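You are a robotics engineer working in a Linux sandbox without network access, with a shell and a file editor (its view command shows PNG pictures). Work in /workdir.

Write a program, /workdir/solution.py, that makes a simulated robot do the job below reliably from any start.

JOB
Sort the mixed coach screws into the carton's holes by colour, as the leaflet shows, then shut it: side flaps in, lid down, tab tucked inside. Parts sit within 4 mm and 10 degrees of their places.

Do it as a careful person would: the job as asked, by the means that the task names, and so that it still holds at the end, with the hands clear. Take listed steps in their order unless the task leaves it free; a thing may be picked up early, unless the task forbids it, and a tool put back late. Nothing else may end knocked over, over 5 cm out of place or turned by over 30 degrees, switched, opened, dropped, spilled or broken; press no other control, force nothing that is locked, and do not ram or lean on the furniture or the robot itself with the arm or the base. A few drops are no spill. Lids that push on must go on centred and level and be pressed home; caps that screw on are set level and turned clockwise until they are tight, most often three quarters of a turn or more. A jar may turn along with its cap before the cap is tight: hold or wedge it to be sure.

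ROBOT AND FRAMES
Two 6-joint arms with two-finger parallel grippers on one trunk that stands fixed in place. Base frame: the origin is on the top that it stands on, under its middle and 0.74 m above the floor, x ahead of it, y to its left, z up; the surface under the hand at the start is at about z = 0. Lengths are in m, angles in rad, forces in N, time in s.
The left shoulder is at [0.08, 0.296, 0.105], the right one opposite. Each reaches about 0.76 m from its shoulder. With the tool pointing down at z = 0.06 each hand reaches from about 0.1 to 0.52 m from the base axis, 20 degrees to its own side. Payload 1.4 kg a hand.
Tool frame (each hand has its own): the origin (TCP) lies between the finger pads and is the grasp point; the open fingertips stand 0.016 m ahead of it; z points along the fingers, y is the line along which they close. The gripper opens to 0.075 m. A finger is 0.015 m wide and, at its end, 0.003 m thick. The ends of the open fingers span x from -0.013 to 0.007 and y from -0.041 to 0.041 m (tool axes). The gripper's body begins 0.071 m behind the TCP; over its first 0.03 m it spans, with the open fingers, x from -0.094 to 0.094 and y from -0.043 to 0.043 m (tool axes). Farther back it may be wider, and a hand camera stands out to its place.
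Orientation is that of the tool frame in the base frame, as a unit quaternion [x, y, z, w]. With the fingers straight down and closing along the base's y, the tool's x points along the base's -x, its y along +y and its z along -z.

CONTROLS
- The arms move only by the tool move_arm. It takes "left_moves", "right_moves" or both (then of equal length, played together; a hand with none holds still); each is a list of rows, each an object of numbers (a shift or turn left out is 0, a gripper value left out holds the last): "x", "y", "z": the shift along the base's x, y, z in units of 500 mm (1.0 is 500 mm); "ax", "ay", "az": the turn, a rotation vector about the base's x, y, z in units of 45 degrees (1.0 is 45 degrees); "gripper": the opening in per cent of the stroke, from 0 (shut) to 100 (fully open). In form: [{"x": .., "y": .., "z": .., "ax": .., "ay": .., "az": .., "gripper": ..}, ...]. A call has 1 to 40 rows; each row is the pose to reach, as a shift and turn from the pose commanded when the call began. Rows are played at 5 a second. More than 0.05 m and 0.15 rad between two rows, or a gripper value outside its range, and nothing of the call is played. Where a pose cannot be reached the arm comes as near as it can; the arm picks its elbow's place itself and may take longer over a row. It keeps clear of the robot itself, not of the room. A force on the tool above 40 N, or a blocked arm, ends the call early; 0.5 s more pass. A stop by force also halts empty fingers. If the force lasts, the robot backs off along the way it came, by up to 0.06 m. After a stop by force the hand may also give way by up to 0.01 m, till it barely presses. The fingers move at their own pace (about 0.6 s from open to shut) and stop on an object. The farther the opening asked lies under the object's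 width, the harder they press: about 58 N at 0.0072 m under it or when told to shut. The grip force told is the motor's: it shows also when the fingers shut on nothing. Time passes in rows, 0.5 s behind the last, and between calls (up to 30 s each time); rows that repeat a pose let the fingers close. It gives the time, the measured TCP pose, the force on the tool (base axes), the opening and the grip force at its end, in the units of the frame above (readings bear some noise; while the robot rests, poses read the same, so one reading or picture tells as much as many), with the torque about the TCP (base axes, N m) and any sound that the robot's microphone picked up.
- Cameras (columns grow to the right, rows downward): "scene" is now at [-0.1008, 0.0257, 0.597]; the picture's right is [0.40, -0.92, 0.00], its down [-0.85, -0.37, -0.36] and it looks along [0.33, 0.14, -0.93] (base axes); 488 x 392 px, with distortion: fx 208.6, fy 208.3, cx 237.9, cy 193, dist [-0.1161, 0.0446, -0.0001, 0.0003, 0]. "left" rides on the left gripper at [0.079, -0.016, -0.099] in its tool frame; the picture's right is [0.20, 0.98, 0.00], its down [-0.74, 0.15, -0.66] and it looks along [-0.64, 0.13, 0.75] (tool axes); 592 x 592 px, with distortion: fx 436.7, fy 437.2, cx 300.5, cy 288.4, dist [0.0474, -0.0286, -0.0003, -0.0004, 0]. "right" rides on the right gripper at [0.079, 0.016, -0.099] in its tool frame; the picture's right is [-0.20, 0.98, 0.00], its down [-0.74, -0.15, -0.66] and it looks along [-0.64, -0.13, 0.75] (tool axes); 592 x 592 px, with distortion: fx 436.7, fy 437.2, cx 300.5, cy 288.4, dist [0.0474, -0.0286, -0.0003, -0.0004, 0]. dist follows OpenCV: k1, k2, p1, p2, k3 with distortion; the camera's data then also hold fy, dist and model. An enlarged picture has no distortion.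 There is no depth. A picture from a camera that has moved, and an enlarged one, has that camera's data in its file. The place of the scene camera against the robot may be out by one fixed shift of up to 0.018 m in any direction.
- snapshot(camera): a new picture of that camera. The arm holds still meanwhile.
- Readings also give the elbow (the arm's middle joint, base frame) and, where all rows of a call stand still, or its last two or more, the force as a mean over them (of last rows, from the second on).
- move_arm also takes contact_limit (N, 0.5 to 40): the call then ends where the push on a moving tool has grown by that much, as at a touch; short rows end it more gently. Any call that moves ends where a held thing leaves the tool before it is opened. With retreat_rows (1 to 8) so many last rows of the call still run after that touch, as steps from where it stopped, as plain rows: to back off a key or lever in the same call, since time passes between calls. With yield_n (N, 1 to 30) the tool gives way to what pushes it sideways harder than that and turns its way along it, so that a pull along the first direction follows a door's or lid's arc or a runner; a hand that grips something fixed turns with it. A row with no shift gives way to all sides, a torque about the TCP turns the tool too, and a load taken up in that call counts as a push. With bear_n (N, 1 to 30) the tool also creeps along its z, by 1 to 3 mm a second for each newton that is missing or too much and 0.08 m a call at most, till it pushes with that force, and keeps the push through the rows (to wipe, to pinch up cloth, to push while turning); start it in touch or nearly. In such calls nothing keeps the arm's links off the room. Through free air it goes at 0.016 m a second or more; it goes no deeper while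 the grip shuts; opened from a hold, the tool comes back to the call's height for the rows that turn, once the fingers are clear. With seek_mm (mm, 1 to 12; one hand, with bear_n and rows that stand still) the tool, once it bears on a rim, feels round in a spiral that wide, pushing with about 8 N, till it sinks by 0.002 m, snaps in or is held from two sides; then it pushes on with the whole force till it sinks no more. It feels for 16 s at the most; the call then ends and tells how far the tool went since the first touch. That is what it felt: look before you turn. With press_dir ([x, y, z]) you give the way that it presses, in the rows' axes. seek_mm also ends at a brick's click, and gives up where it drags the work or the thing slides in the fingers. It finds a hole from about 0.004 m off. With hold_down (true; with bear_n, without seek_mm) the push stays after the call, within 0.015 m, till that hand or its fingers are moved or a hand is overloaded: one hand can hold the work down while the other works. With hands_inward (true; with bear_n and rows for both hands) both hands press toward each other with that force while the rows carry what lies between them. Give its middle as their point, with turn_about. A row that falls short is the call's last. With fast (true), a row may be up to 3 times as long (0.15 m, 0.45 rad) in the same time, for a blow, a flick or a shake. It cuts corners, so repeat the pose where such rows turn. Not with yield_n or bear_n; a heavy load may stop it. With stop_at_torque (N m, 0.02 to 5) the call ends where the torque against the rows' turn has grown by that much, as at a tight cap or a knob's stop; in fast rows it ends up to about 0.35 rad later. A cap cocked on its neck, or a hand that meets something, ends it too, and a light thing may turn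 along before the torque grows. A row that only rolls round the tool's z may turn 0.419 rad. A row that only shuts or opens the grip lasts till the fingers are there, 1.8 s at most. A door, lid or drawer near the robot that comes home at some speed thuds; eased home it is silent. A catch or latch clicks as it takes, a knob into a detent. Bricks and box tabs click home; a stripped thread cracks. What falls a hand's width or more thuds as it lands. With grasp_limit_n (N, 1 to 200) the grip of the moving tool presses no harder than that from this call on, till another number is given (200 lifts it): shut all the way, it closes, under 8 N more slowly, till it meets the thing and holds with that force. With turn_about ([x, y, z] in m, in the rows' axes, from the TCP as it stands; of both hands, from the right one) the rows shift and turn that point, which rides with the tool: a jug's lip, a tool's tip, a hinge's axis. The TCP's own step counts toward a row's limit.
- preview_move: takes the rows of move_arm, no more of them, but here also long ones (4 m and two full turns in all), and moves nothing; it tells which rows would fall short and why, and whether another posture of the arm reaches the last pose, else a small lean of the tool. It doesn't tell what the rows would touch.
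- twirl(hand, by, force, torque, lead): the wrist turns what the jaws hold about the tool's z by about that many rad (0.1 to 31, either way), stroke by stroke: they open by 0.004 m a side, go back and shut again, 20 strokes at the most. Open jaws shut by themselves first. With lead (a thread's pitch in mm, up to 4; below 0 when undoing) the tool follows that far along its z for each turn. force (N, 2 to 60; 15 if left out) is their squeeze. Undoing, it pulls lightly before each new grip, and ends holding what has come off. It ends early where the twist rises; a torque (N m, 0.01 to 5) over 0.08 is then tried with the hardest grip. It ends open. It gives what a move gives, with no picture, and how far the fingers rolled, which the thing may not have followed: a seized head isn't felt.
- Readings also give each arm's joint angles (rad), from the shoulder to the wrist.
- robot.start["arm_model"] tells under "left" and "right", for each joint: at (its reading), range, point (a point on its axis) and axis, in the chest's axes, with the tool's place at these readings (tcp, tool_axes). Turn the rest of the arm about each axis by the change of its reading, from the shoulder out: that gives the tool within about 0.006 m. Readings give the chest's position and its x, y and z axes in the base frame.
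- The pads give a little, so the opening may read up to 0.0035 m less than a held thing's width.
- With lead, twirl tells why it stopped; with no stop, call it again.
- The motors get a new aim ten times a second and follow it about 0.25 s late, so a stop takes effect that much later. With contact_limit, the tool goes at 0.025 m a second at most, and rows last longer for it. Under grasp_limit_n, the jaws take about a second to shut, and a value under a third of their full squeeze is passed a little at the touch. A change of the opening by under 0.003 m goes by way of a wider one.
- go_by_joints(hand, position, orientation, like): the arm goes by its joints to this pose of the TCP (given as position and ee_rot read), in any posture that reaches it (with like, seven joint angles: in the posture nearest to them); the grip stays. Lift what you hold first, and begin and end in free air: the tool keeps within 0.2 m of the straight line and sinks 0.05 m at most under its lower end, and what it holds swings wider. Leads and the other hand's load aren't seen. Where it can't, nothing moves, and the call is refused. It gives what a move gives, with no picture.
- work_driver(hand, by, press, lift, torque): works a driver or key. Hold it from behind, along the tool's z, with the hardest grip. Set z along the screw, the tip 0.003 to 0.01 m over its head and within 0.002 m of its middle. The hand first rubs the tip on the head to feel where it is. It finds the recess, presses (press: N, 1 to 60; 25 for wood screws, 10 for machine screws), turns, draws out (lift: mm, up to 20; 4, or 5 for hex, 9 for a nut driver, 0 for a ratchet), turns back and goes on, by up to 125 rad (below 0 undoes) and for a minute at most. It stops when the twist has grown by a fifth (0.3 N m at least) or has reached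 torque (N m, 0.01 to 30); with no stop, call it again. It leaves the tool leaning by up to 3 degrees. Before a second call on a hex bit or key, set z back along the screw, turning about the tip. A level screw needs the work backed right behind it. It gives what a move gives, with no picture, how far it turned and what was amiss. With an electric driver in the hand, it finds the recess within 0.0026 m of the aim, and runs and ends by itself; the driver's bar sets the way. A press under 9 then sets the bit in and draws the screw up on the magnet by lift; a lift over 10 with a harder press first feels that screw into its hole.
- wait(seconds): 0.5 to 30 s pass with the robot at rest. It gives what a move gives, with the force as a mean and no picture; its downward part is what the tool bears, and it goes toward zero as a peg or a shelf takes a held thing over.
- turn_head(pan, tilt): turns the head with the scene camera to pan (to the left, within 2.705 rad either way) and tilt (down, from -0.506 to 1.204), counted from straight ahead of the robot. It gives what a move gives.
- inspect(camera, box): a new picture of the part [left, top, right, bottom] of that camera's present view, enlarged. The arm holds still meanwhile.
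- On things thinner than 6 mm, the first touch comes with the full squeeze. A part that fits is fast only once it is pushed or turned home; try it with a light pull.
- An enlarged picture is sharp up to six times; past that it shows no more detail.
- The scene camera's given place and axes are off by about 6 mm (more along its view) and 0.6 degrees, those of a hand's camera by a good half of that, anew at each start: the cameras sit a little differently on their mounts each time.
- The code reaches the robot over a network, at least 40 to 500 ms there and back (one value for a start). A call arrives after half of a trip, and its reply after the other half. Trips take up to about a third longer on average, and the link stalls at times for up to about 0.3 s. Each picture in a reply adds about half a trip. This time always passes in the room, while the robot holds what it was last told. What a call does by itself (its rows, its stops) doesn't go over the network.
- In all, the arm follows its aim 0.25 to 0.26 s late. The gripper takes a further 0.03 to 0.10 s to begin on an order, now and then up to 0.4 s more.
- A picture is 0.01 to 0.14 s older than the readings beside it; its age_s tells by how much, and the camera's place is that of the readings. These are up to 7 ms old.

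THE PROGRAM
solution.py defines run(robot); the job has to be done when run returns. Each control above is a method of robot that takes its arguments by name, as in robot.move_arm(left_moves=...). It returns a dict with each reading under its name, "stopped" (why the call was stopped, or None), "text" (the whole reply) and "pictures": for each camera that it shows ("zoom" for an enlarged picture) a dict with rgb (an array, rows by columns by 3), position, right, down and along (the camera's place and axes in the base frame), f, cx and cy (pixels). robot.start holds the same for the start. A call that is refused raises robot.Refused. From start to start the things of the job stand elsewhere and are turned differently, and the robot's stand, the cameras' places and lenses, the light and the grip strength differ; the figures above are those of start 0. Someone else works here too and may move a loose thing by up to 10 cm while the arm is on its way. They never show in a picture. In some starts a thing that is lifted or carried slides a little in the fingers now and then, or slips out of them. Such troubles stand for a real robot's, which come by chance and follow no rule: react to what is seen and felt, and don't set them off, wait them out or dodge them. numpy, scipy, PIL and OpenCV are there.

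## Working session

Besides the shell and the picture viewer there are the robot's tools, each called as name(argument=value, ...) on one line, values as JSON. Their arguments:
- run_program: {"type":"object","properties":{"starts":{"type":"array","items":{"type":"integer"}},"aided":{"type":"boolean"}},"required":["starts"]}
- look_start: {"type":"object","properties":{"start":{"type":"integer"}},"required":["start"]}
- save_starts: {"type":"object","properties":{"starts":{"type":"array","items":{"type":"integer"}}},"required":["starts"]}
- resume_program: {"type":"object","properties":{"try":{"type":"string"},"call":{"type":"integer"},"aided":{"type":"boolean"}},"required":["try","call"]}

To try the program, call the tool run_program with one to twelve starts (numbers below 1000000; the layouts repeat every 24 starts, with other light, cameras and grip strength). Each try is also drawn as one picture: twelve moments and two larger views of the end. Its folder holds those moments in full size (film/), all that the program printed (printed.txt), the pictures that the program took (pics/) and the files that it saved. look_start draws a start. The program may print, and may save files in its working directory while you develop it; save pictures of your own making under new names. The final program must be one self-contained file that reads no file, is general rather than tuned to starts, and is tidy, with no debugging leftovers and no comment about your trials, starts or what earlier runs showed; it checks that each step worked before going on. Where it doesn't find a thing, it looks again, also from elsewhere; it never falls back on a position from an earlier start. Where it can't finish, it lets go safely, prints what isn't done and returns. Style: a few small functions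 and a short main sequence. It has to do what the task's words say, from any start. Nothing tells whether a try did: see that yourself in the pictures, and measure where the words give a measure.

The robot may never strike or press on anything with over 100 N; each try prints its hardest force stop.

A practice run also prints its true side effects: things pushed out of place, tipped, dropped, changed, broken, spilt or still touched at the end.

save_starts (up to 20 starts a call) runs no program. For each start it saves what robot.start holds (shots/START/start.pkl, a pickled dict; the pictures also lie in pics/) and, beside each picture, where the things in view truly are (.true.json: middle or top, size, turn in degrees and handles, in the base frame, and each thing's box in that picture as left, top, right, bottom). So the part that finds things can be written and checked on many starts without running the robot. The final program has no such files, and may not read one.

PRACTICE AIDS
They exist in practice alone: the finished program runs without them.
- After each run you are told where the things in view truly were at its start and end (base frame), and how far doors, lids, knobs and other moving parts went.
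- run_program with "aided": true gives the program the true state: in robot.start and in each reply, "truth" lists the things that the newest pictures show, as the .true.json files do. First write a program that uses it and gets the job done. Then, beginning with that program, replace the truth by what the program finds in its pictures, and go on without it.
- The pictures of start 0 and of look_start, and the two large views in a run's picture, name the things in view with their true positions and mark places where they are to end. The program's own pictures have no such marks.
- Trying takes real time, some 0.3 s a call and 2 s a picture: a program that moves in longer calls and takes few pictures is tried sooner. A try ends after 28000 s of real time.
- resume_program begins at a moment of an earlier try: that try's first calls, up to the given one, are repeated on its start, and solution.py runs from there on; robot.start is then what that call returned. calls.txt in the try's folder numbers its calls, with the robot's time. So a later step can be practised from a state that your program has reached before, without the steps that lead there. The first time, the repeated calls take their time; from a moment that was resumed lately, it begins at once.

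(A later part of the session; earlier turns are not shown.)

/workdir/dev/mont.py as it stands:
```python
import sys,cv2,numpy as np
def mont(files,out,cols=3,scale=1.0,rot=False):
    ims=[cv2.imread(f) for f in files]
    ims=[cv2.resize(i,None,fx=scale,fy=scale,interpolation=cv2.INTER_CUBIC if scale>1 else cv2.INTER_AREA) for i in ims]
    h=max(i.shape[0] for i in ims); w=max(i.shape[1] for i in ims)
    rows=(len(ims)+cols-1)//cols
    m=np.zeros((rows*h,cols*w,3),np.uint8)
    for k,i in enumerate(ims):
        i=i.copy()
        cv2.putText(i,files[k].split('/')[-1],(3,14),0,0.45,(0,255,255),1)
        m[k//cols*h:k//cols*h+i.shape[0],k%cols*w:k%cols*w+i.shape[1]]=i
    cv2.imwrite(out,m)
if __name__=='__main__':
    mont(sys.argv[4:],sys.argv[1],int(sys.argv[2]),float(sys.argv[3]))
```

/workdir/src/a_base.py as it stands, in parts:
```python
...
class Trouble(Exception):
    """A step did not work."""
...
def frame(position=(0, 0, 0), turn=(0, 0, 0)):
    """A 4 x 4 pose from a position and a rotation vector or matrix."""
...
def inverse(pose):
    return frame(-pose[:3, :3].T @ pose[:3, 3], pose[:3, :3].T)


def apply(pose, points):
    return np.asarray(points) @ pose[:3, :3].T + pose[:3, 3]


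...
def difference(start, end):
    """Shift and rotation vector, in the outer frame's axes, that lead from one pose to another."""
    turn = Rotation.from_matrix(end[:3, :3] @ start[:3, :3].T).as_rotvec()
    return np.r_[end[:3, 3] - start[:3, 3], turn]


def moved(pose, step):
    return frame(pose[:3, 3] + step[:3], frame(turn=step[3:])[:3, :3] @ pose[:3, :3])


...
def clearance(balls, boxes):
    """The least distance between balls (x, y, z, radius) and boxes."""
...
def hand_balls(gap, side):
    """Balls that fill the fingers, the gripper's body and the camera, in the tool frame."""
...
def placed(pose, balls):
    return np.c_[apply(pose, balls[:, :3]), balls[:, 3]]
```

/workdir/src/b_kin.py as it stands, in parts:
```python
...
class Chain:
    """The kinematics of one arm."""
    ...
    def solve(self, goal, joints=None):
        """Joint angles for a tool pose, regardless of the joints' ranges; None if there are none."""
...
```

View /workdir/dev/v.png

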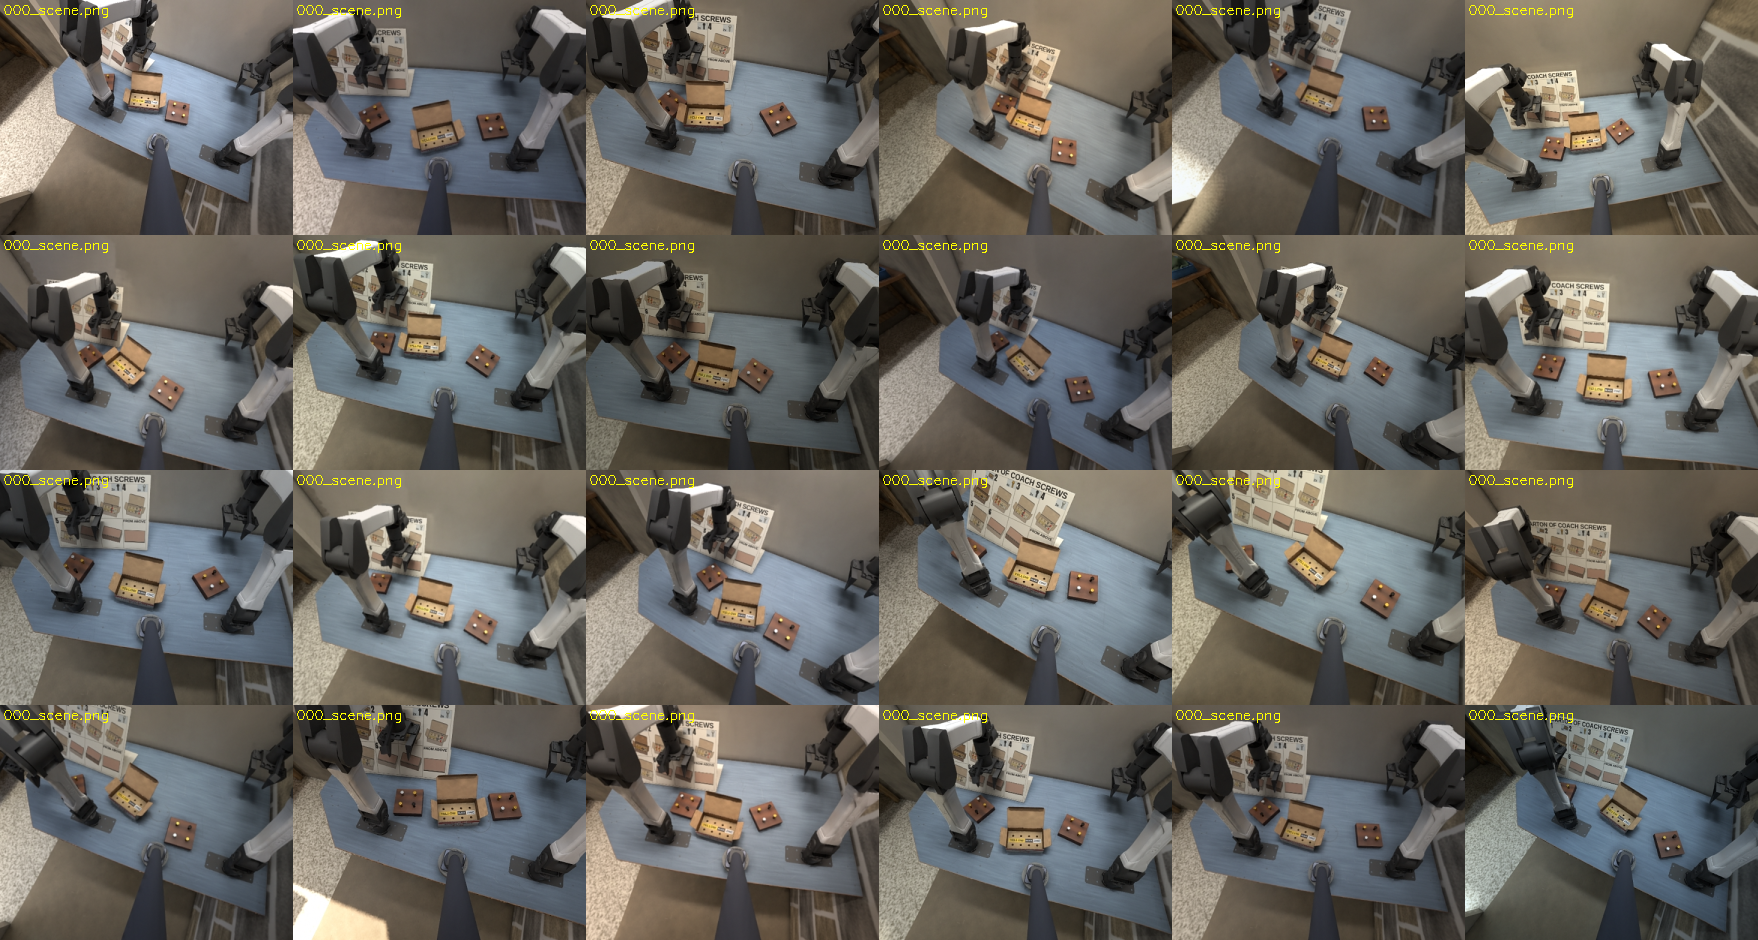

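```bash
cd /workdir
cat > dev/build.sh <<'EOF'
#!/bin/bash
cd /workdir
cat src/*.py "$@" > solution.py
python3 -c "import ast,sys;ast.parse(open('solution.py').read())"
EOF
chmod +x dev/build.sh
cat > src/c_belief.py <<'EOF'


class Belief:
    """A Kalman filter over named entries: errors of the arms and cameras, places of the things."""

    def __init__(self):
        self.slots, self.mean, self.cov = {}, np.zeros(0), np.zeros((0, 0))

    def __getitem__(self, name):
        return self.mean[self.slots[name]]

    def copy(self):
        twin = Belief()
        twin.adopt(self)
        return twin

    def adopt(self, other):
        self.slots, self.mean, self.cov = dict(other.slots), other.mean.copy(), other.cov.copy()

    def reset(self, name, value, spread):
        """Begin an entry anew."""
        if name not in self.slots:
            self.slots[name] = len(self.mean) + np.arange(len(spread))
            self.mean, self.cov = (np.pad(part, (0, len(spread))) for part in (self.mean, self.cov))
        slot = self.slots[name]
        self.mean[slot], self.cov[slot], self.cov[:, slot] = value, 0, 0
        self.loosen(name, spread)

    def loosen(self, name, spread):
        slot = self.slots[name][:len(spread)]
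        self.cov[slot, slot] += np.square(spread)

    def given(self, misfit, names, start=None, outlier=np.inf):
        """The belief after a measurement, and how many standard deviations off that was.

        misfit(belief) gives the measurement's errors in standard deviations; it depends on `names`.
        """
        trial, prior = (start or self).copy(), np.linalg.inv(self.cov)
        for _ in range(3):
            errors = misfit(trial)
            slope = np.zeros((len(trial.mean), len(errors)))
            for index in np.concatenate([self.slots[name] for name in names]):
                trial.mean[index] += 1e-5
                slope[index] = (misfit(trial) - errors) / 1e-5
                trial.mean[index] -= 1e-5
            weighted = slope / (1 + (errors / outlier) ** 2)
            trial.cov = np.linalg.inv(prior + weighted @ slope.T)
            trial.mean += trial.cov @ (prior @ (self.mean - trial.mean) - weighted @ errors)
        shift = trial.mean - self.mean
        return trial, np.sqrt(shift @ prior @ shift + (misfit(trial) ** 2).sum())
EOF
cat > src/d_arm.py <<'EOF'


class Arm:
    """One arm. Its poses and joint angles are the true ones, as far as the belief knows them."""

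    ERRORS = [1.5 * DEG] * 6 + [3.5 * MM] * 3 + [0.4 * DEG] * 3  # joint readings, camera mount

    def __init__(self, scene, side):
        self.scene, self.side, self.chain = scene, side, Chain(scene.robot.start, side)
        self.held = None  # the pose of a held screw in the tool frame
        scene.belief.reset(side, 0, self.ERRORS)
        self.angles = None
        self.read(scene.robot.start)
        self.mount = inverse(self.reading) @ camera_pose(scene.robot.start["pictures"][side])

    def read(self, reply):
        angles = np.array(reply[self.side + "_joint angles"])[Chain.JOINTS]
        if self.angles is not None:  # the errors of the readings change a little with the posture
            travel = min(np.abs(angles - self.angles).max(), 0.5)
            self.scene.belief.loosen(self.side, [0.15 * DEG * np.sqrt(travel)] * 6)
        turn = Rotation.from_quat(reply[self.side + "_ee_rot"]).as_matrix()
        self.angles, self.reading = angles, frame(reply[self.side + "_position"], turn)
        self.gap, self.force = reply[self.side + "_finger_gap"], np.array(reply[self.side + "_ft_force"])

    def correction(self, belief, angles):
        """The motion that takes a pose as it is read to the true one."""
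        return self.chain.pose(angles + belief[self.side][:6]) @ inverse(self.chain.pose(angles))

    @property
    def offsets(self):
        return self.scene.belief[self.side][:6]

    @property
    def pose(self):
        return self.correction(self.scene.belief, self.angles) @ self.reading

    @property
    def joints(self):
        return self.chain.solve(self.pose, self.angles + self.offsets)

    def margin(self, joints):
        return -1 if joints is None else self.chain.margin(joints - self.offsets)

    def balls(self, joints, gap=None, held=None):
        """Balls that fill the arm, the hand and a held screw."""
        tool = self.chain.pose(joints)
        parts = [self.chain.balls(joints), placed(tool, hand_balls(self.gap if gap is None else gap, self.side))]
        if held is not None:
            parts.append(placed(tool @ held, SCREW_BALLS))
        return np.vstack(parts)

    def glide(self, start, end, pace=1.0):
        """Joint angles, row by row, from one posture to another."""
        poses = [self.chain.pose(joints) for joints in np.linspace(start, end, 5)]
        steps = np.array([difference(*pair) for pair in zip(poses, poses[1:])]).reshape(-1, 2, 3)
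        rows = 4 * (np.linalg.norm(steps, axis=2) / (0.036, 0.12)).max() / pace
        return list(np.linspace(start, end, int(rows) + 2)[1:])

    def route(self, end):
        """A way to a posture that keeps clear of everything: straight, or by a small detour."""
        start, boxes = self.joints, self.scene.obstacles(self)

        def room(joints):
            return clearance(self.balls(joints, held=self.held), boxes)

        needed = min(15 * MM, 0.7 * room(start), 0.7 * room(end))
        lift, chance = np.array([0, -0.6, -0.2, -0.2, 0, 0]), np.random.default_rng(0)
        for detour in np.linspace(0, 1, 150):
            stops = [start + (end - start) * share + detour * (lift + 0.5 * chance.normal(size=6))
                     for share in (0.15, 0.85)]
            legs = list(zip([start] + stops, stops + [end]))
            if min(map(self.margin, stops)) >= min(0.05, self.margin(start), self.margin(end)) and all(
                    room(joints) >= needed for leg in legs for joints in self.glide(*leg, pace=0.4)):
                return [joints for leg in legs for joints in self.glide(*leg)]
        raise Trouble(f"the {self.side} arm finds no free way")

    def line(self, *goals, step=15 * MM):
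        """Joint angles, row by row, that take the tool straight through these poses."""
        pose, path = self.pose, [self.joints]
        for goal in goals:
            change = difference(pose, goal)
            rows = int(max(np.linalg.norm(change[:3]) / step, np.linalg.norm(change[3:]) / 0.1)) + 1
            for share in np.arange(1, rows + 1) / rows:
                path.append(self.chain.solve(moved(pose, change * share), path[-1]))
                if self.margin(path[-1]) < 0.005:
                    raise Trouble(f"the {self.side} arm does not reach")
            pose = goal
        return path[1:]

    def rows(self, path, gap):
        """The rows of move_arm for a path. Counted from the reading, they make up for any lag."""
        grip = {} if gap is None else {"gripper": float(100 * gap / STROKE)}
        steps = [difference(self.reading, self.chain.pose(joints - self.offsets)) for joints in path]
        return [dict(zip(("x", "y", "z", "ax", "ay", "az"), map(float, step / ROW_UNITS)), **grip)
                for step in steps]

    def play(self, path, gap=None, **options):
        return self.scene.play({self: path}, gap, **options)

    def go(self, *goals, step=15 * MM, gap=None, **options):
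        return self.play(self.line(*goals, step=step), gap, **options)

    def travel(self, goal):
        end = self.chain.solve(goal)
        if self.margin(end) < 0.02:
            raise Trouble(f"the {self.side} arm does not reach")
        self.play(self.route(end))

    def settle(self, goal):
        """Bring the tool exactly to a pose nearby."""
        for _ in range(4):
            if np.abs(difference(self.pose, goal) * (1, 1, 1, 0.05, 0.05, 0.05)).max() < 0.6 * MM:
                return
            self.go(goal)

    def grip(self, gap, **options):
        self.play([self.joints] * 2, gap, **options)

    def rest(self):
        """Stand upright, out of the other arm's and the scene camera's way."""
        if np.abs(self.joints - REST[self.side]).max() > 0.1:
            self.play(self.route(REST[self.side]))
EOF
cat > dev/g1.py <<'EOF'
import pickle
ROW_UNITS = np.array([0.5] * 3 + [np.pi / 4] * 3)
REST = {"left": np.array([-0.6, -1.1, 1.8, 0.7, 1.57, 0]), "right": np.array([0, -1.0, 1.8, 0.7, 1.57, 0])}
def camera_pose(picture):
    turn = np.array([picture[axis] for axis in ("right", "down", "along")]).T
    return frame(picture["position"], Rotation.from_matrix(turn).as_matrix())
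class Scene:
    def __init__(self, robot):
        self.robot, self.belief = robot, Belief()
        self.arms = {side: Arm(self, side) for side in ("left", "right")}
    def play(self, paths, gap=None, **options):
        count = max(map(len, paths.values()))
        for first in range(0, count, 20):
            moves = {arm.side + "_moves": arm.rows((path + path[-1:] * count)[first:min(first + 20, count)], gap)
                     for arm, path in paths.items()}
            reply = self.robot.move_arm(**moves, **options)
            for arm in self.arms.values():
                arm.read(reply)
            print(reply['stopped'], reply['time'], 'reach' in reply['text'])
def run(robot):
    s = Scene(robot); paths = {}
    for side, arm in s.arms.items():
        a = arm.joints; b = a.copy(); b[1] = -0.7
        paths[arm] = arm.glide(a, b) + arm.glide(b, REST[side])
    s.play(paths, 0.03)
    r = robot.turn_head(pan=0.3, tilt=1.05)
    print(r.keys(), r['pictures'].keys())
    log = {'start': robot.start, 'reply': r}
    log['scene'] = r = robot.snapshot(camera='scene'); c = r['pictures']['scene']
    log['zooms'] = []
    for t in r['truth']:
        if t['name'] in ('coach screw carton', 'screw block', 'leaflet'):
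            b = t['box']; u, v = (b[0]+b[2])/2, (b[1]+b[3])/2
            h = c['f'] * (0.17 if t['name'] != 'leaflet' else 0.4)
            if t['name'] == 'leaflet': v = b[3] - h/2
            bx = [int(max(0,u-h*1.25)), int(max(0,v-h)), int(min(487,u+h*1.25)), int(min(391,v+h))]
            log['zooms'].append((t, robot.inspect(camera='scene', box=bx)['pictures']['zoom']))
    pickle.dump(log, open('log.pkl', 'wb'))
EOF
dev/build.sh dev/g1.py
```

```text
(no output)
```

run_program(starts=[0,15], aided=true)

```text
start 0: the program crashed; ended at 7 s after 3 calls; force stops 0; side effects: none; picture: runs/010_start0/film.png
truly, at the start (base frame, m): coach screw carton middle [0.175, 0.14, 0.028], turned -73.0 degrees; yellow coach screw middle [0.23, 0.384, 0.029], turned -66.0 degrees; yellow coach screw middle [0.174, -0.063, 0.029], turned -79.0 degrees; yellow coach screw middle [0.214, -0.004, 0.029], turned -79.0 degrees; black coach screw middle [0.223, -0.054, 0.029], turned -79.0 degrees; zinc coach screw middle [0.165, -0.014, 0.029], turned -79.0 degrees; coach screw carton tab middle [0.267, 0.168, 0.132], turned to 36.0 degrees (shut 5.0, open 100.0); coach screw carton lid middle [0.244, 0.161, 0.092], turned to 128.0 degrees (shut 0.0, open 200.0); left coach screw carton flap middle [0.15, 0.222, 0.069], turned to 132.0 degrees (shut 0.0, open 200.0); screw block middle [0.197, 0.396, 0.014], turned -66.0 degrees; right coach screw carton flap middle [0.2, 0.056, 0.068], turned to 138.0 degrees (shut 0.0, open 200.0); leaflet middle [0.419, 0.425, 0.133], turned -99.0 degrees; screw block middle [0.194, -0.034, 0.014], turned -79.0 degrees
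truly, at the end (base frame, m): coach screw carton middle [0.175, 0.14, 0.028], turned -73.0 degrees; yellow coach screw middle [0.164, 0.409, 0.029], turned -66.0 degrees; yellow coach screw middle [0.23, 0.384, 0.029], turned -66.0 degrees; yellow coach screw middle [0.174, -0.063, 0.029], turned -79.0 degrees; yellow coach screw middle [0.214, -0.004, 0.029], turned -79.0 degrees; black coach screw middle [0.223, -0.054, 0.029], turned -79.0 degrees; zinc coach screw middle [0.209, 0.429, 0.029], turned -66.0 degrees; zinc coach screw middle [0.165, -0.014, 0.029], turned -79.0 degrees; coach screw carton tab middle [0.267, 0.168, 0.132], turned to 36.0 degrees (shut 5.0, open 100.0); left coach screw carton flap middle [0.15, 0.222, 0.069], turned to 132.0 degrees (shut 0.0, open 200.0); coach screw carton lid middle [0.244, 0.161, 0.092], turned to 128.0 degrees (shut 0.0, open 200.0); screw block middle [0.197, 0.396, 0.014], turned -66.0 degrees; leaflet middle [0.419, 0.425, 0.133], turned -99.0 degrees
truly, parts that move: coach screw carton tab turns from 5 (shut) to 100 (open) degrees: 36 at the start, 36 to 36 on the way, 36 at the end; coach screw carton lid turns from 0 (shut) to 200 (open) degrees: 128 at the start, 128 to 128 on the way, 128 at the end; left coach screw carton flap turns from 0 (shut) to 200 (open) degrees: 132 at the start, 132 to 132 on the way, 132 at the end; right coach screw carton flap turns from 0 (shut) to 200 (open) degrees: 138 at the start, 138 to 138 on the way, 138 at the end
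None 4.4 False
dict_keys(['stopped', 'text', 'time', 'left_position', 'left_ee_rot', 'left_ft_force', 'left_ft_torque', 'left_finger_gap', 'left_finger_force', 'left_joint angles', 'left_elbow', 'right_position', 'right_ee_rot', 'right_ft_force', 'right_ft_torque', 'right_finger_gap', 'right_finger_force', 'right_joint angles', 'right_elbow', 'chest position', 'chest axes', 'head pan, tilt', 'truth', 'pictures']) dict_keys([])
Traceback (most recent call last):
  File "solution.py", line 435, in run
    b = t['box']; u, v = (b[0]+b[2])/2, (b[1]+b[3])/2
        ~^^^^^^^
KeyError: 'box'

start 15: the program crashed; ended at 6 s after 3 calls; force stops 0; side effects: none; picture: runs/010_start15/film.png
truly, at the start (base frame, m): coach screw carton middle [0.178, 0.154, 0.028], turned -82.0 degrees; yellow coach screw middle [0.146, 0.476, 0.029], turned -98.0 degrees; yellow coach screw middle [0.188, 0.419, 0.029], turned -98.0 degrees; yellow coach screw middle [0.239, -0.072, 0.029], turned -72.0 degrees; yellow coach screw middle [0.271, -0.009, 0.029], turned -72.0 degrees; black coach screw middle [0.139, 0.426, 0.029], turned -98.0 degrees; black coach screw middle [0.286, -0.056, 0.029], turned -72.0 degrees; zinc coach screw middle [0.196, 0.469, 0.029], turned -98.0 degrees; zinc coach screw middle [0.223, -0.024, 0.029], turned -72.0 degrees; screw block middle [0.167, 0.448, 0.014], turned -98.0 degrees; leaflet middle [0.361, 0.335, 0.133], turned -94.0 degrees; left coach screw carton flap middle [0.165, 0.239, 0.069], turned to 132.0 degrees (shut 0.0, open 200.0); screw block middle [0.255, -0.04, 0.014], turned -72.0 degrees; coach screw carton lid middle [0.25, 0.164, 0.091], turned to 129.3 degrees (shut 0.0, open 200.0); coach screw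 carton tab middle [0.274, 0.168, 0.131], turned to 31.6 degrees (shut 5.0, open 100.0); right coach screw carton flap middle [0.19, 0.067, 0.068], turned to 138.0 degrees (shut 0.0, open 200.0)
truly, at the end (base frame, m): coach screw carton middle [0.178, 0.154, 0.028], turned -82.0 degrees; yellow coach screw middle [0.146, 0.476, 0.029], turned -98.0 degrees; yellow coach screw middle [0.188, 0.419, 0.029], turned -98.0 degrees; yellow coach screw middle [0.239, -0.072, 0.029], turned -72.0 degrees; yellow coach screw middle [0.271, -0.009, 0.029], turned -72.0 degrees; black coach screw middle [0.139, 0.426, 0.029], turned -98.0 degrees; black coach screw middle [0.286, -0.056, 0.029], turned -72.0 degrees; zinc coach screw middle [0.196, 0.469, 0.029], turned -98.0 degrees; zinc coach screw middle [0.223, -0.024, 0.029], turned -72.0 degrees; coach screw carton tab middle [0.274, 0.168, 0.131], turned to 31.6 degrees (shut 5.0, open 100.0); left coach screw carton flap middle [0.165, 0.239, 0.069], turned to 132.0 degrees (shut 0.0, open 200.0); leaflet middle [0.361, 0.335, 0.133], turned -94.0 degrees; coach screw carton lid middle [0.25, 0.164, 0.091], turned to 129.3 degrees (shut 0.0, open 200.0); screw block middle [0.167, 0.448, 0.014], turned -98.0 degrees
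truly, parts that move: left coach screw carton flap turns from 0 (shut) to 200 (open) degrees: 132 at the start, 132 to 132 on the way, 132 at the end; coach screw carton lid turns from 0 (shut) to 200 (open) degrees: 129.3 at the start, 129.3 to 129.3 on the way, 129.3 at the end; coach screw carton tab turns from 5 (shut) to 100 (open) degrees: 31.6 at the start, 31.6 to 31.6 on the way, 31.6 at the end; right coach screw carton flap turns from 0 (shut) to 200 (open) degrees: 138 at the start, 138 to 138 on the way, 138 at the end
None 4.7 False
dict_keys(['stopped', 'text', 'time', 'left_position', 'left_ee_rot', 'left_ft_force', 'left_ft_torque', 'left_finger_gap', 'left_finger_force', 'left_joint angles', 'left_elbow', 'right_position', 'right_ee_rot', 'right_ft_force', 'right_ft_torque', 'right_finger_gap', 'right_finger_force', 'right_joint angles', 'right_elbow', 'chest position', 'chest axes', 'head pan, tilt', 'truth', 'pictures']) dict_keys([])
Traceback (most recent call last):
  File "solution.py", line 435, in run
    b = t['box']; u, v = (b[0]+b[2])/2, (b[1]+b[3])/2
        ~^^^^^^^
KeyError: 'box'
```

```bash
cd /workdir; python3 - <<'EOF'
s=open('dev/g1.py').read()
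s=s.replace("b = t['box']; u, v = (b[0]+b[2])/2, (b[1]+b[3])/2","p=np.array(t['centre']); p=p if t['name']!='leaflet' else p*[1,1,0.3]-[0.08,0,0]; d=apply(inverse(camera_pose(c)),p); d=d[:2]/d[2]; u,v=d*(1+c['dist'][0]*(d@d))*c['f']+[c['cx'],c['cy']]")
s=s.replace("            if t['name'] == 'leaflet': v = b[3] - h/2\n","").replace("    print(r.keys(), r['pictures'].keys())\n","").replace("else 0.4)","else 0.3)")
open('dev/g1.py','w').write(s)
EOF
dev/build.sh dev/g1.py; python3 dev/mont.py dev/v.png 2 1.6 runs/010_start0/pics/003_scene.png runs/010_start15/pics/003_scene.png
```

```text
[ WARN:0@0.011] global loadsave.cpp:275 findDecoder imread_('runs/010_start0/pics/003_scene.png'): can't open/read file: check file path/integrity
[ WARN:0@0.011] global loadsave.cpp:275 findDecoder imread_('runs/010_start15/pics/003_scene.png'): can't open/read file: check file path/integrity
Traceback (most recent call last):
  File "/workdir/dev/mont.py", line 14, in <module>
    mont(sys.argv[4:],sys.argv[1],int(sys.argv[2]),float(sys.argv[3]))
    ~~~~^^^^^^^^^^^^^^^^^^^^^^^^^^^^^^^^^^^^^^^^^^^^^^^^^^^^^^^^^^^^^^
  File "/workdir/dev/mont.py", line 4, in mont
    ims=[cv2.resize(i,None,fx=scale,fy=scale,interpolation=cv2.INTER_CUBIC if scale>1 else cv2.INTER_AREA) for i in ims]
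         ~~~~~~~~~~^^^^^^^^^^^^^^^^^^^^^^^^^^^^^^^^^^^^^^^^^^^^^^^^^^^^^^^^^^^^^^^^^^^^^^^^^^^^^^^^^^^^^^^
cv2.error: OpenCV(4.12.0) /io/opencv/modules/imgproc/src/resize.cpp:4208: error: (-215:Assertion failed) !ssize.empty() in function 'resize'
```

View /workdir/dev/v.png

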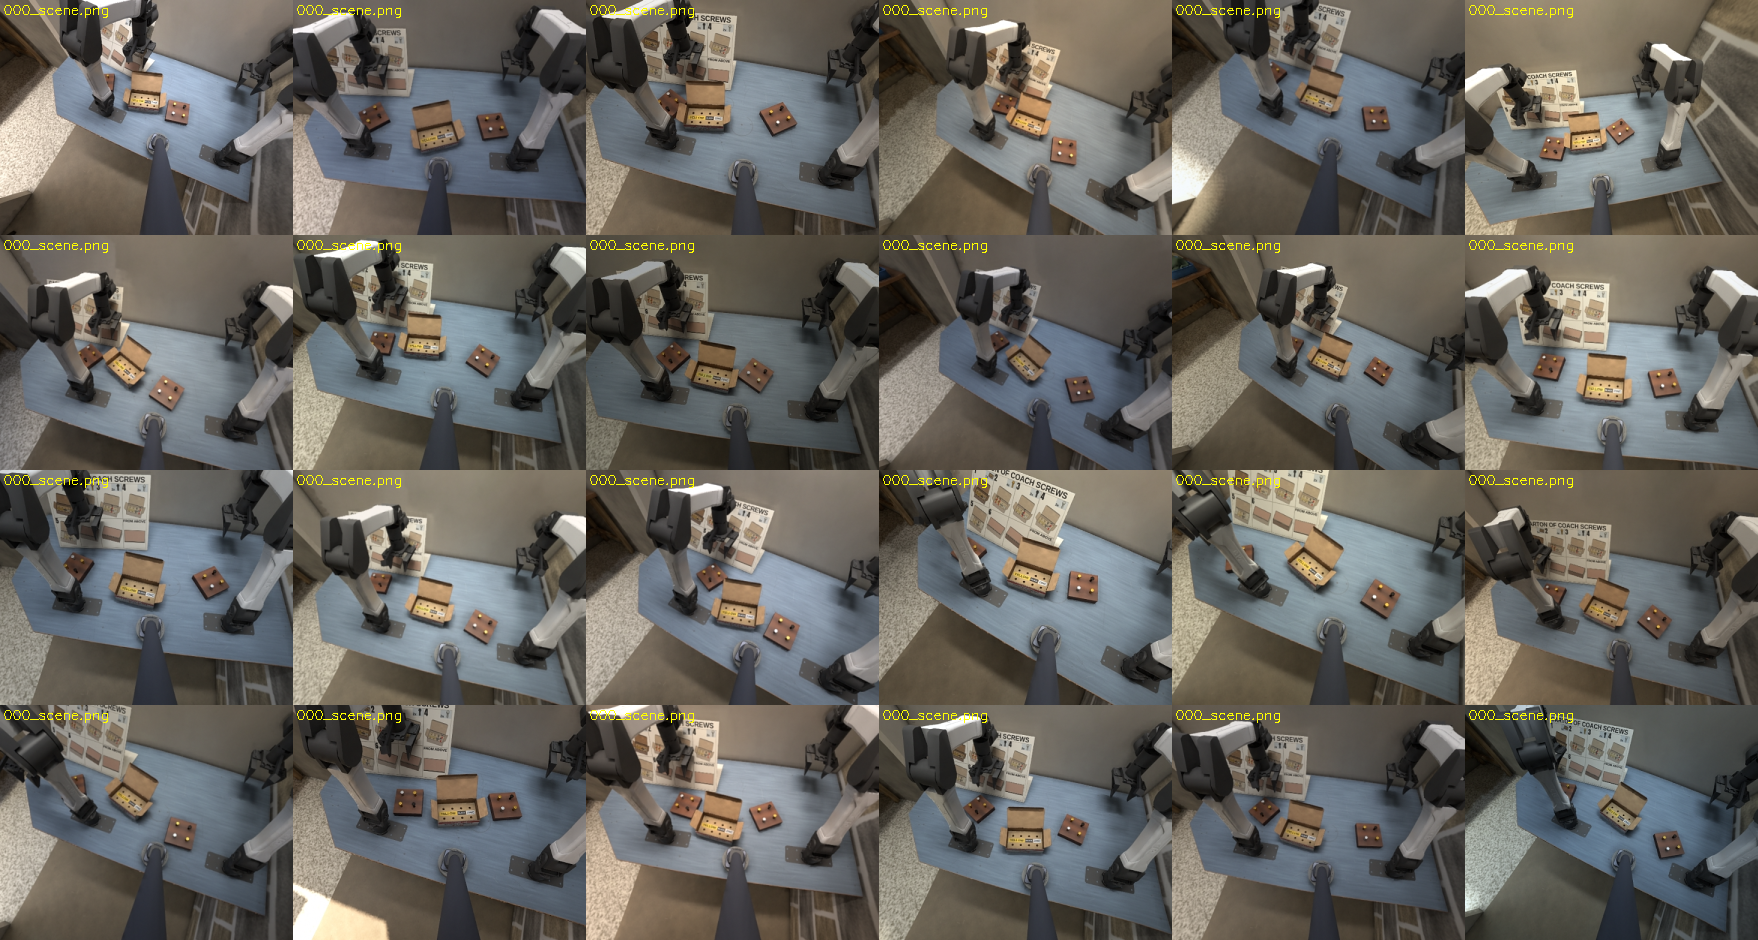

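run_program(starts=[0,15,16], aided=true)

```text
start 0: the program ran to its end; ended at 9 s after 6 calls; force stops 0; side effects: none; picture: runs/011_start0/film.png
truly, at the start (base frame, m): coach screw carton middle [0.175, 0.14, 0.028], turned -73.0 degrees; yellow coach screw middle [0.23, 0.384, 0.029], turned -66.0 degrees; yellow coach screw middle [0.174, -0.063, 0.029], turned -79.0 degrees; yellow coach screw middle [0.214, -0.004, 0.029], turned -79.0 degrees; black coach screw middle [0.223, -0.054, 0.029], turned -79.0 degrees; zinc coach screw middle [0.165, -0.014, 0.029], turned -79.0 degrees; coach screw carton tab middle [0.267, 0.168, 0.132], turned to 36.0 degrees (shut 5.0, open 100.0); coach screw carton lid middle [0.244, 0.161, 0.092], turned to 128.0 degrees (shut 0.0, open 200.0); left coach screw carton flap middle [0.15, 0.222, 0.069], turned to 132.0 degrees (shut 0.0, open 200.0); screw block middle [0.197, 0.396, 0.014], turned -66.0 degrees; right coach screw carton flap middle [0.2, 0.056, 0.068], turned to 138.0 degrees (shut 0.0, open 200.0); leaflet middle [0.419, 0.425, 0.133], turned -99.0 degrees; screw block middle [0.194, -0.034, 0.014], turned -79.0 degrees
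truly, at the end (base frame, m): coach screw carton middle [0.175, 0.14, 0.028], turned -73.0 degrees; yellow coach screw middle [0.164, 0.409, 0.029], turned -66.0 degrees; yellow coach screw middle [0.23, 0.384, 0.029], turned -66.0 degrees; yellow coach screw middle [0.174, -0.063, 0.029], turned -79.0 degrees; yellow coach screw middle [0.214, -0.004, 0.029], turned -79.0 degrees; black coach screw middle [0.184, 0.363, 0.029], turned -66.0 degrees; black coach screw middle [0.223, -0.054, 0.029], turned -79.0 degrees; zinc coach screw middle [0.209, 0.429, 0.029], turned -66.0 degrees; zinc coach screw middle [0.165, -0.014, 0.029], turned -79.0 degrees; coach screw carton tab middle [0.267, 0.168, 0.132], turned to 36.0 degrees (shut 5.0, open 100.0); left coach screw carton flap middle [0.15, 0.222, 0.069], turned to 132.0 degrees (shut 0.0, open 200.0); coach screw carton lid middle [0.244, 0.161, 0.092], turned to 128.0 degrees (shut 0.0, open 200.0); screw block middle [0.197, 0.396, 0.014], turned -66.0 degrees; leaflet middle [0.419, 0.425, 0.133], turned -99.0 degrees
truly, parts that move: coach screw carton tab turns from 5 (shut) to 100 (open) degrees: 36 at the start, 36 to 36 on the way, 36 at the end; coach screw carton lid turns from 0 (shut) to 200 (open) degrees: 128 at the start, 128 to 128 on the way, 128 at the end; left coach screw carton flap turns from 0 (shut) to 200 (open) degrees: 132 at the start, 132 to 132 on the way, 132 at the end; right coach screw carton flap turns from 0 (shut) to 200 (open) degrees: 138 at the start, 138 to 138 on the way, 138 at the end
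None 4.5 False

start 15: the program ran to its end; ended at 7 s after 6 calls; force stops 0; side effects: none; picture: runs/011_start15/film.png
truly, at the start (base frame, m): coach screw carton middle [0.178, 0.154, 0.028], turned -82.0 degrees; yellow coach screw middle [0.146, 0.476, 0.029], turned -98.0 degrees; yellow coach screw middle [0.188, 0.419, 0.029], turned -98.0 degrees; yellow coach screw middle [0.239, -0.072, 0.029], turned -72.0 degrees; yellow coach screw middle [0.271, -0.009, 0.029], turned -72.0 degrees; black coach screw middle [0.139, 0.426, 0.029], turned -98.0 degrees; black coach screw middle [0.286, -0.056, 0.029], turned -72.0 degrees; zinc coach screw middle [0.196, 0.469, 0.029], turned -98.0 degrees; zinc coach screw middle [0.223, -0.024, 0.029], turned -72.0 degrees; screw block middle [0.167, 0.448, 0.014], turned -98.0 degrees; leaflet middle [0.361, 0.335, 0.133], turned -94.0 degrees; left coach screw carton flap middle [0.165, 0.239, 0.069], turned to 132.0 degrees (shut 0.0, open 200.0); screw block middle [0.255, -0.04, 0.014], turned -72.0 degrees; coach screw carton lid middle [0.25, 0.164, 0.091], turned to 129.3 degrees (shut 0.0, open 200.0); coach screw carton tab middle [0.274, 0.168, 0.131], turned to 31.6 degrees (shut 5.0, open 100.0); right coach screw carton flap middle [0.19, 0.067, 0.068], turned to 138.0 degrees (shut 0.0, open 200.0)
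truly, at the end (base frame, m): coach screw carton middle [0.178, 0.154, 0.028], turned -82.0 degrees; yellow coach screw middle [0.146, 0.476, 0.029], turned -98.0 degrees; yellow coach screw middle [0.188, 0.419, 0.029], turned -98.0 degrees; yellow coach screw middle [0.239, -0.072, 0.029], turned -72.0 degrees; yellow coach screw middle [0.271, -0.009, 0.029], turned -72.0 degrees; black coach screw middle [0.139, 0.426, 0.029], turned -98.0 degrees; black coach screw middle [0.286, -0.056, 0.029], turned -72.0 degrees; zinc coach screw middle [0.196, 0.469, 0.029], turned -98.0 degrees; zinc coach screw middle [0.223, -0.024, 0.029], turned -72.0 degrees; coach screw carton tab middle [0.274, 0.168, 0.131], turned to 31.6 degrees (shut 5.0, open 100.0); left coach screw carton flap middle [0.165, 0.239, 0.069], turned to 132.0 degrees (shut 0.0, open 200.0); leaflet middle [0.361, 0.335, 0.133], turned -94.0 degrees; coach screw carton lid middle [0.25, 0.164, 0.091], turned to 129.3 degrees (shut 0.0, open 200.0); screw block middle [0.167, 0.448, 0.014], turned -98.0 degrees
truly, parts that move: left coach screw carton flap turns from 0 (shut) to 200 (open) degrees: 132 at the start, 132 to 132 on the way, 132 at the end; coach screw carton lid turns from 0 (shut) to 200 (open) degrees: 129.3 at the start, 129.3 to 129.3 on the way, 129.3 at the end; coach screw carton tab turns from 5 (shut) to 100 (open) degrees: 31.6 at the start, 31.6 to 31.6 on the way, 31.6 at the end; right coach screw carton flap turns from 0 (shut) to 200 (open) degrees: 138 at the start, 138 to 138 on the way, 138 at the end
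None 4.7 False

start 16: the program ran to its end; ended at 8 s after 7 calls; force stops 0; side effects: none; picture: runs/011_start16/film.png
truly, at the start (base frame, m): coach screw carton middle [0.2, 0.159, 0.028], turned -112.0 degrees; yellow coach screw middle [0.113, 0.461, 0.029], turned -59.0 degrees; yellow coach screw middle [0.181, 0.444, 0.029], turned -59.0 degrees; yellow coach screw middle [0.154, -0.15, 0.029], turned -105.0 degrees; yellow coach screw middle [0.215, -0.114, 0.029], turned -105.0 degrees; black coach screw middle [0.202, -0.162, 0.029], turned -105.0 degrees; zinc coach screw middle [0.156, 0.487, 0.029], turned -59.0 degrees; zinc coach screw middle [0.167, -0.101, 0.029], turned -105.0 degrees; screw block middle [0.147, 0.452, 0.014], turned -59.0 degrees; screw block middle [0.184, -0.132, 0.014], turned -105.0 degrees; leaflet middle [0.415, 0.398, 0.133], turned -88.0 degrees; left coach screw carton flap middle [0.232, 0.239, 0.069], turned to 132.0 degrees (shut 0.0, open 200.0); coach screw carton tab middle [0.289, 0.123, 0.132], turned to 36.0 degrees (shut 5.0, open 100.0); right coach screw carton flap middle [0.167, 0.078, 0.068], turned to 138.0 degrees (shut 0.0, open 200.0); coach screw carton lid middle [0.267, 0.132, 0.092], turned to 128.0 degrees (shut 0.0, open 200.0)
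truly, at the end (base frame, m): coach screw carton middle [0.2, 0.159, 0.028], turned -112.0 degrees; yellow coach screw middle [0.113, 0.461, 0.029], turned -59.0 degrees; yellow coach screw middle [0.181, 0.444, 0.029], turned -59.0 degrees; yellow coach screw middle [0.154, -0.15, 0.029], turned -105.0 degrees; yellow coach screw middle [0.215, -0.114, 0.029], turned -105.0 degrees; black coach screw middle [0.138, 0.418, 0.029], turned -59.0 degrees; black coach screw middle [0.202, -0.162, 0.029], turned -105.0 degrees; zinc coach screw middle [0.156, 0.487, 0.029], turned -59.0 degrees; zinc coach screw middle [0.167, -0.101, 0.029], turned -105.0 degrees; left coach screw carton flap middle [0.232, 0.239, 0.069], turned to 132.0 degrees (shut 0.0, open 200.0); coach screw carton tab middle [0.289, 0.123, 0.132], turned to 36.0 degrees (shut 5.0, open 100.0); leaflet middle [0.415, 0.398, 0.133], turned -88.0 degrees; screw block middle [0.147, 0.452, 0.014], turned -59.0 degrees; coach screw carton lid middle [0.267, 0.132, 0.092], turned to 128.0 degrees (shut 0.0, open 200.0)
truly, parts that move: left coach screw carton flap turns from 0 (shut) to 200 (open) degrees: 132 at the start, 132 to 132 on the way, 132 at the end; coach screw carton tab turns from 5 (shut) to 100 (open) degrees: 36 at the start, 36 to 36 on the way, 36 at the end; right coach screw carton flap turns from 0 (shut) to 200 (open) degrees: 138 at the start, 138 to 138 on the way, 138 at the end; coach screw carton lid turns from 0 (shut) to 200 (open) degrees: 128 at the start, 128 to 128 on the way, 128 at the end
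None 5.0 False
None 6.1 False
```

```bash
cd /workdir; rm dev/v.png; ls runs/011_start0/pics; python3 dev/mont.py dev/v.png 5 0.8 $(for s in 0 15 16; do ls runs/011_start$s/pics/*.png | grep -v 000_; done)
```

```text
000_left.json
000_left.png
000_right.json
000_right.png
000_scene.json
000_scene.png
004_scene.json
004_scene.png
005_zoom.json
005_zoom.png
006_zoom.json
006_zoom.png
007_zoom.json
007_zoom.png
```

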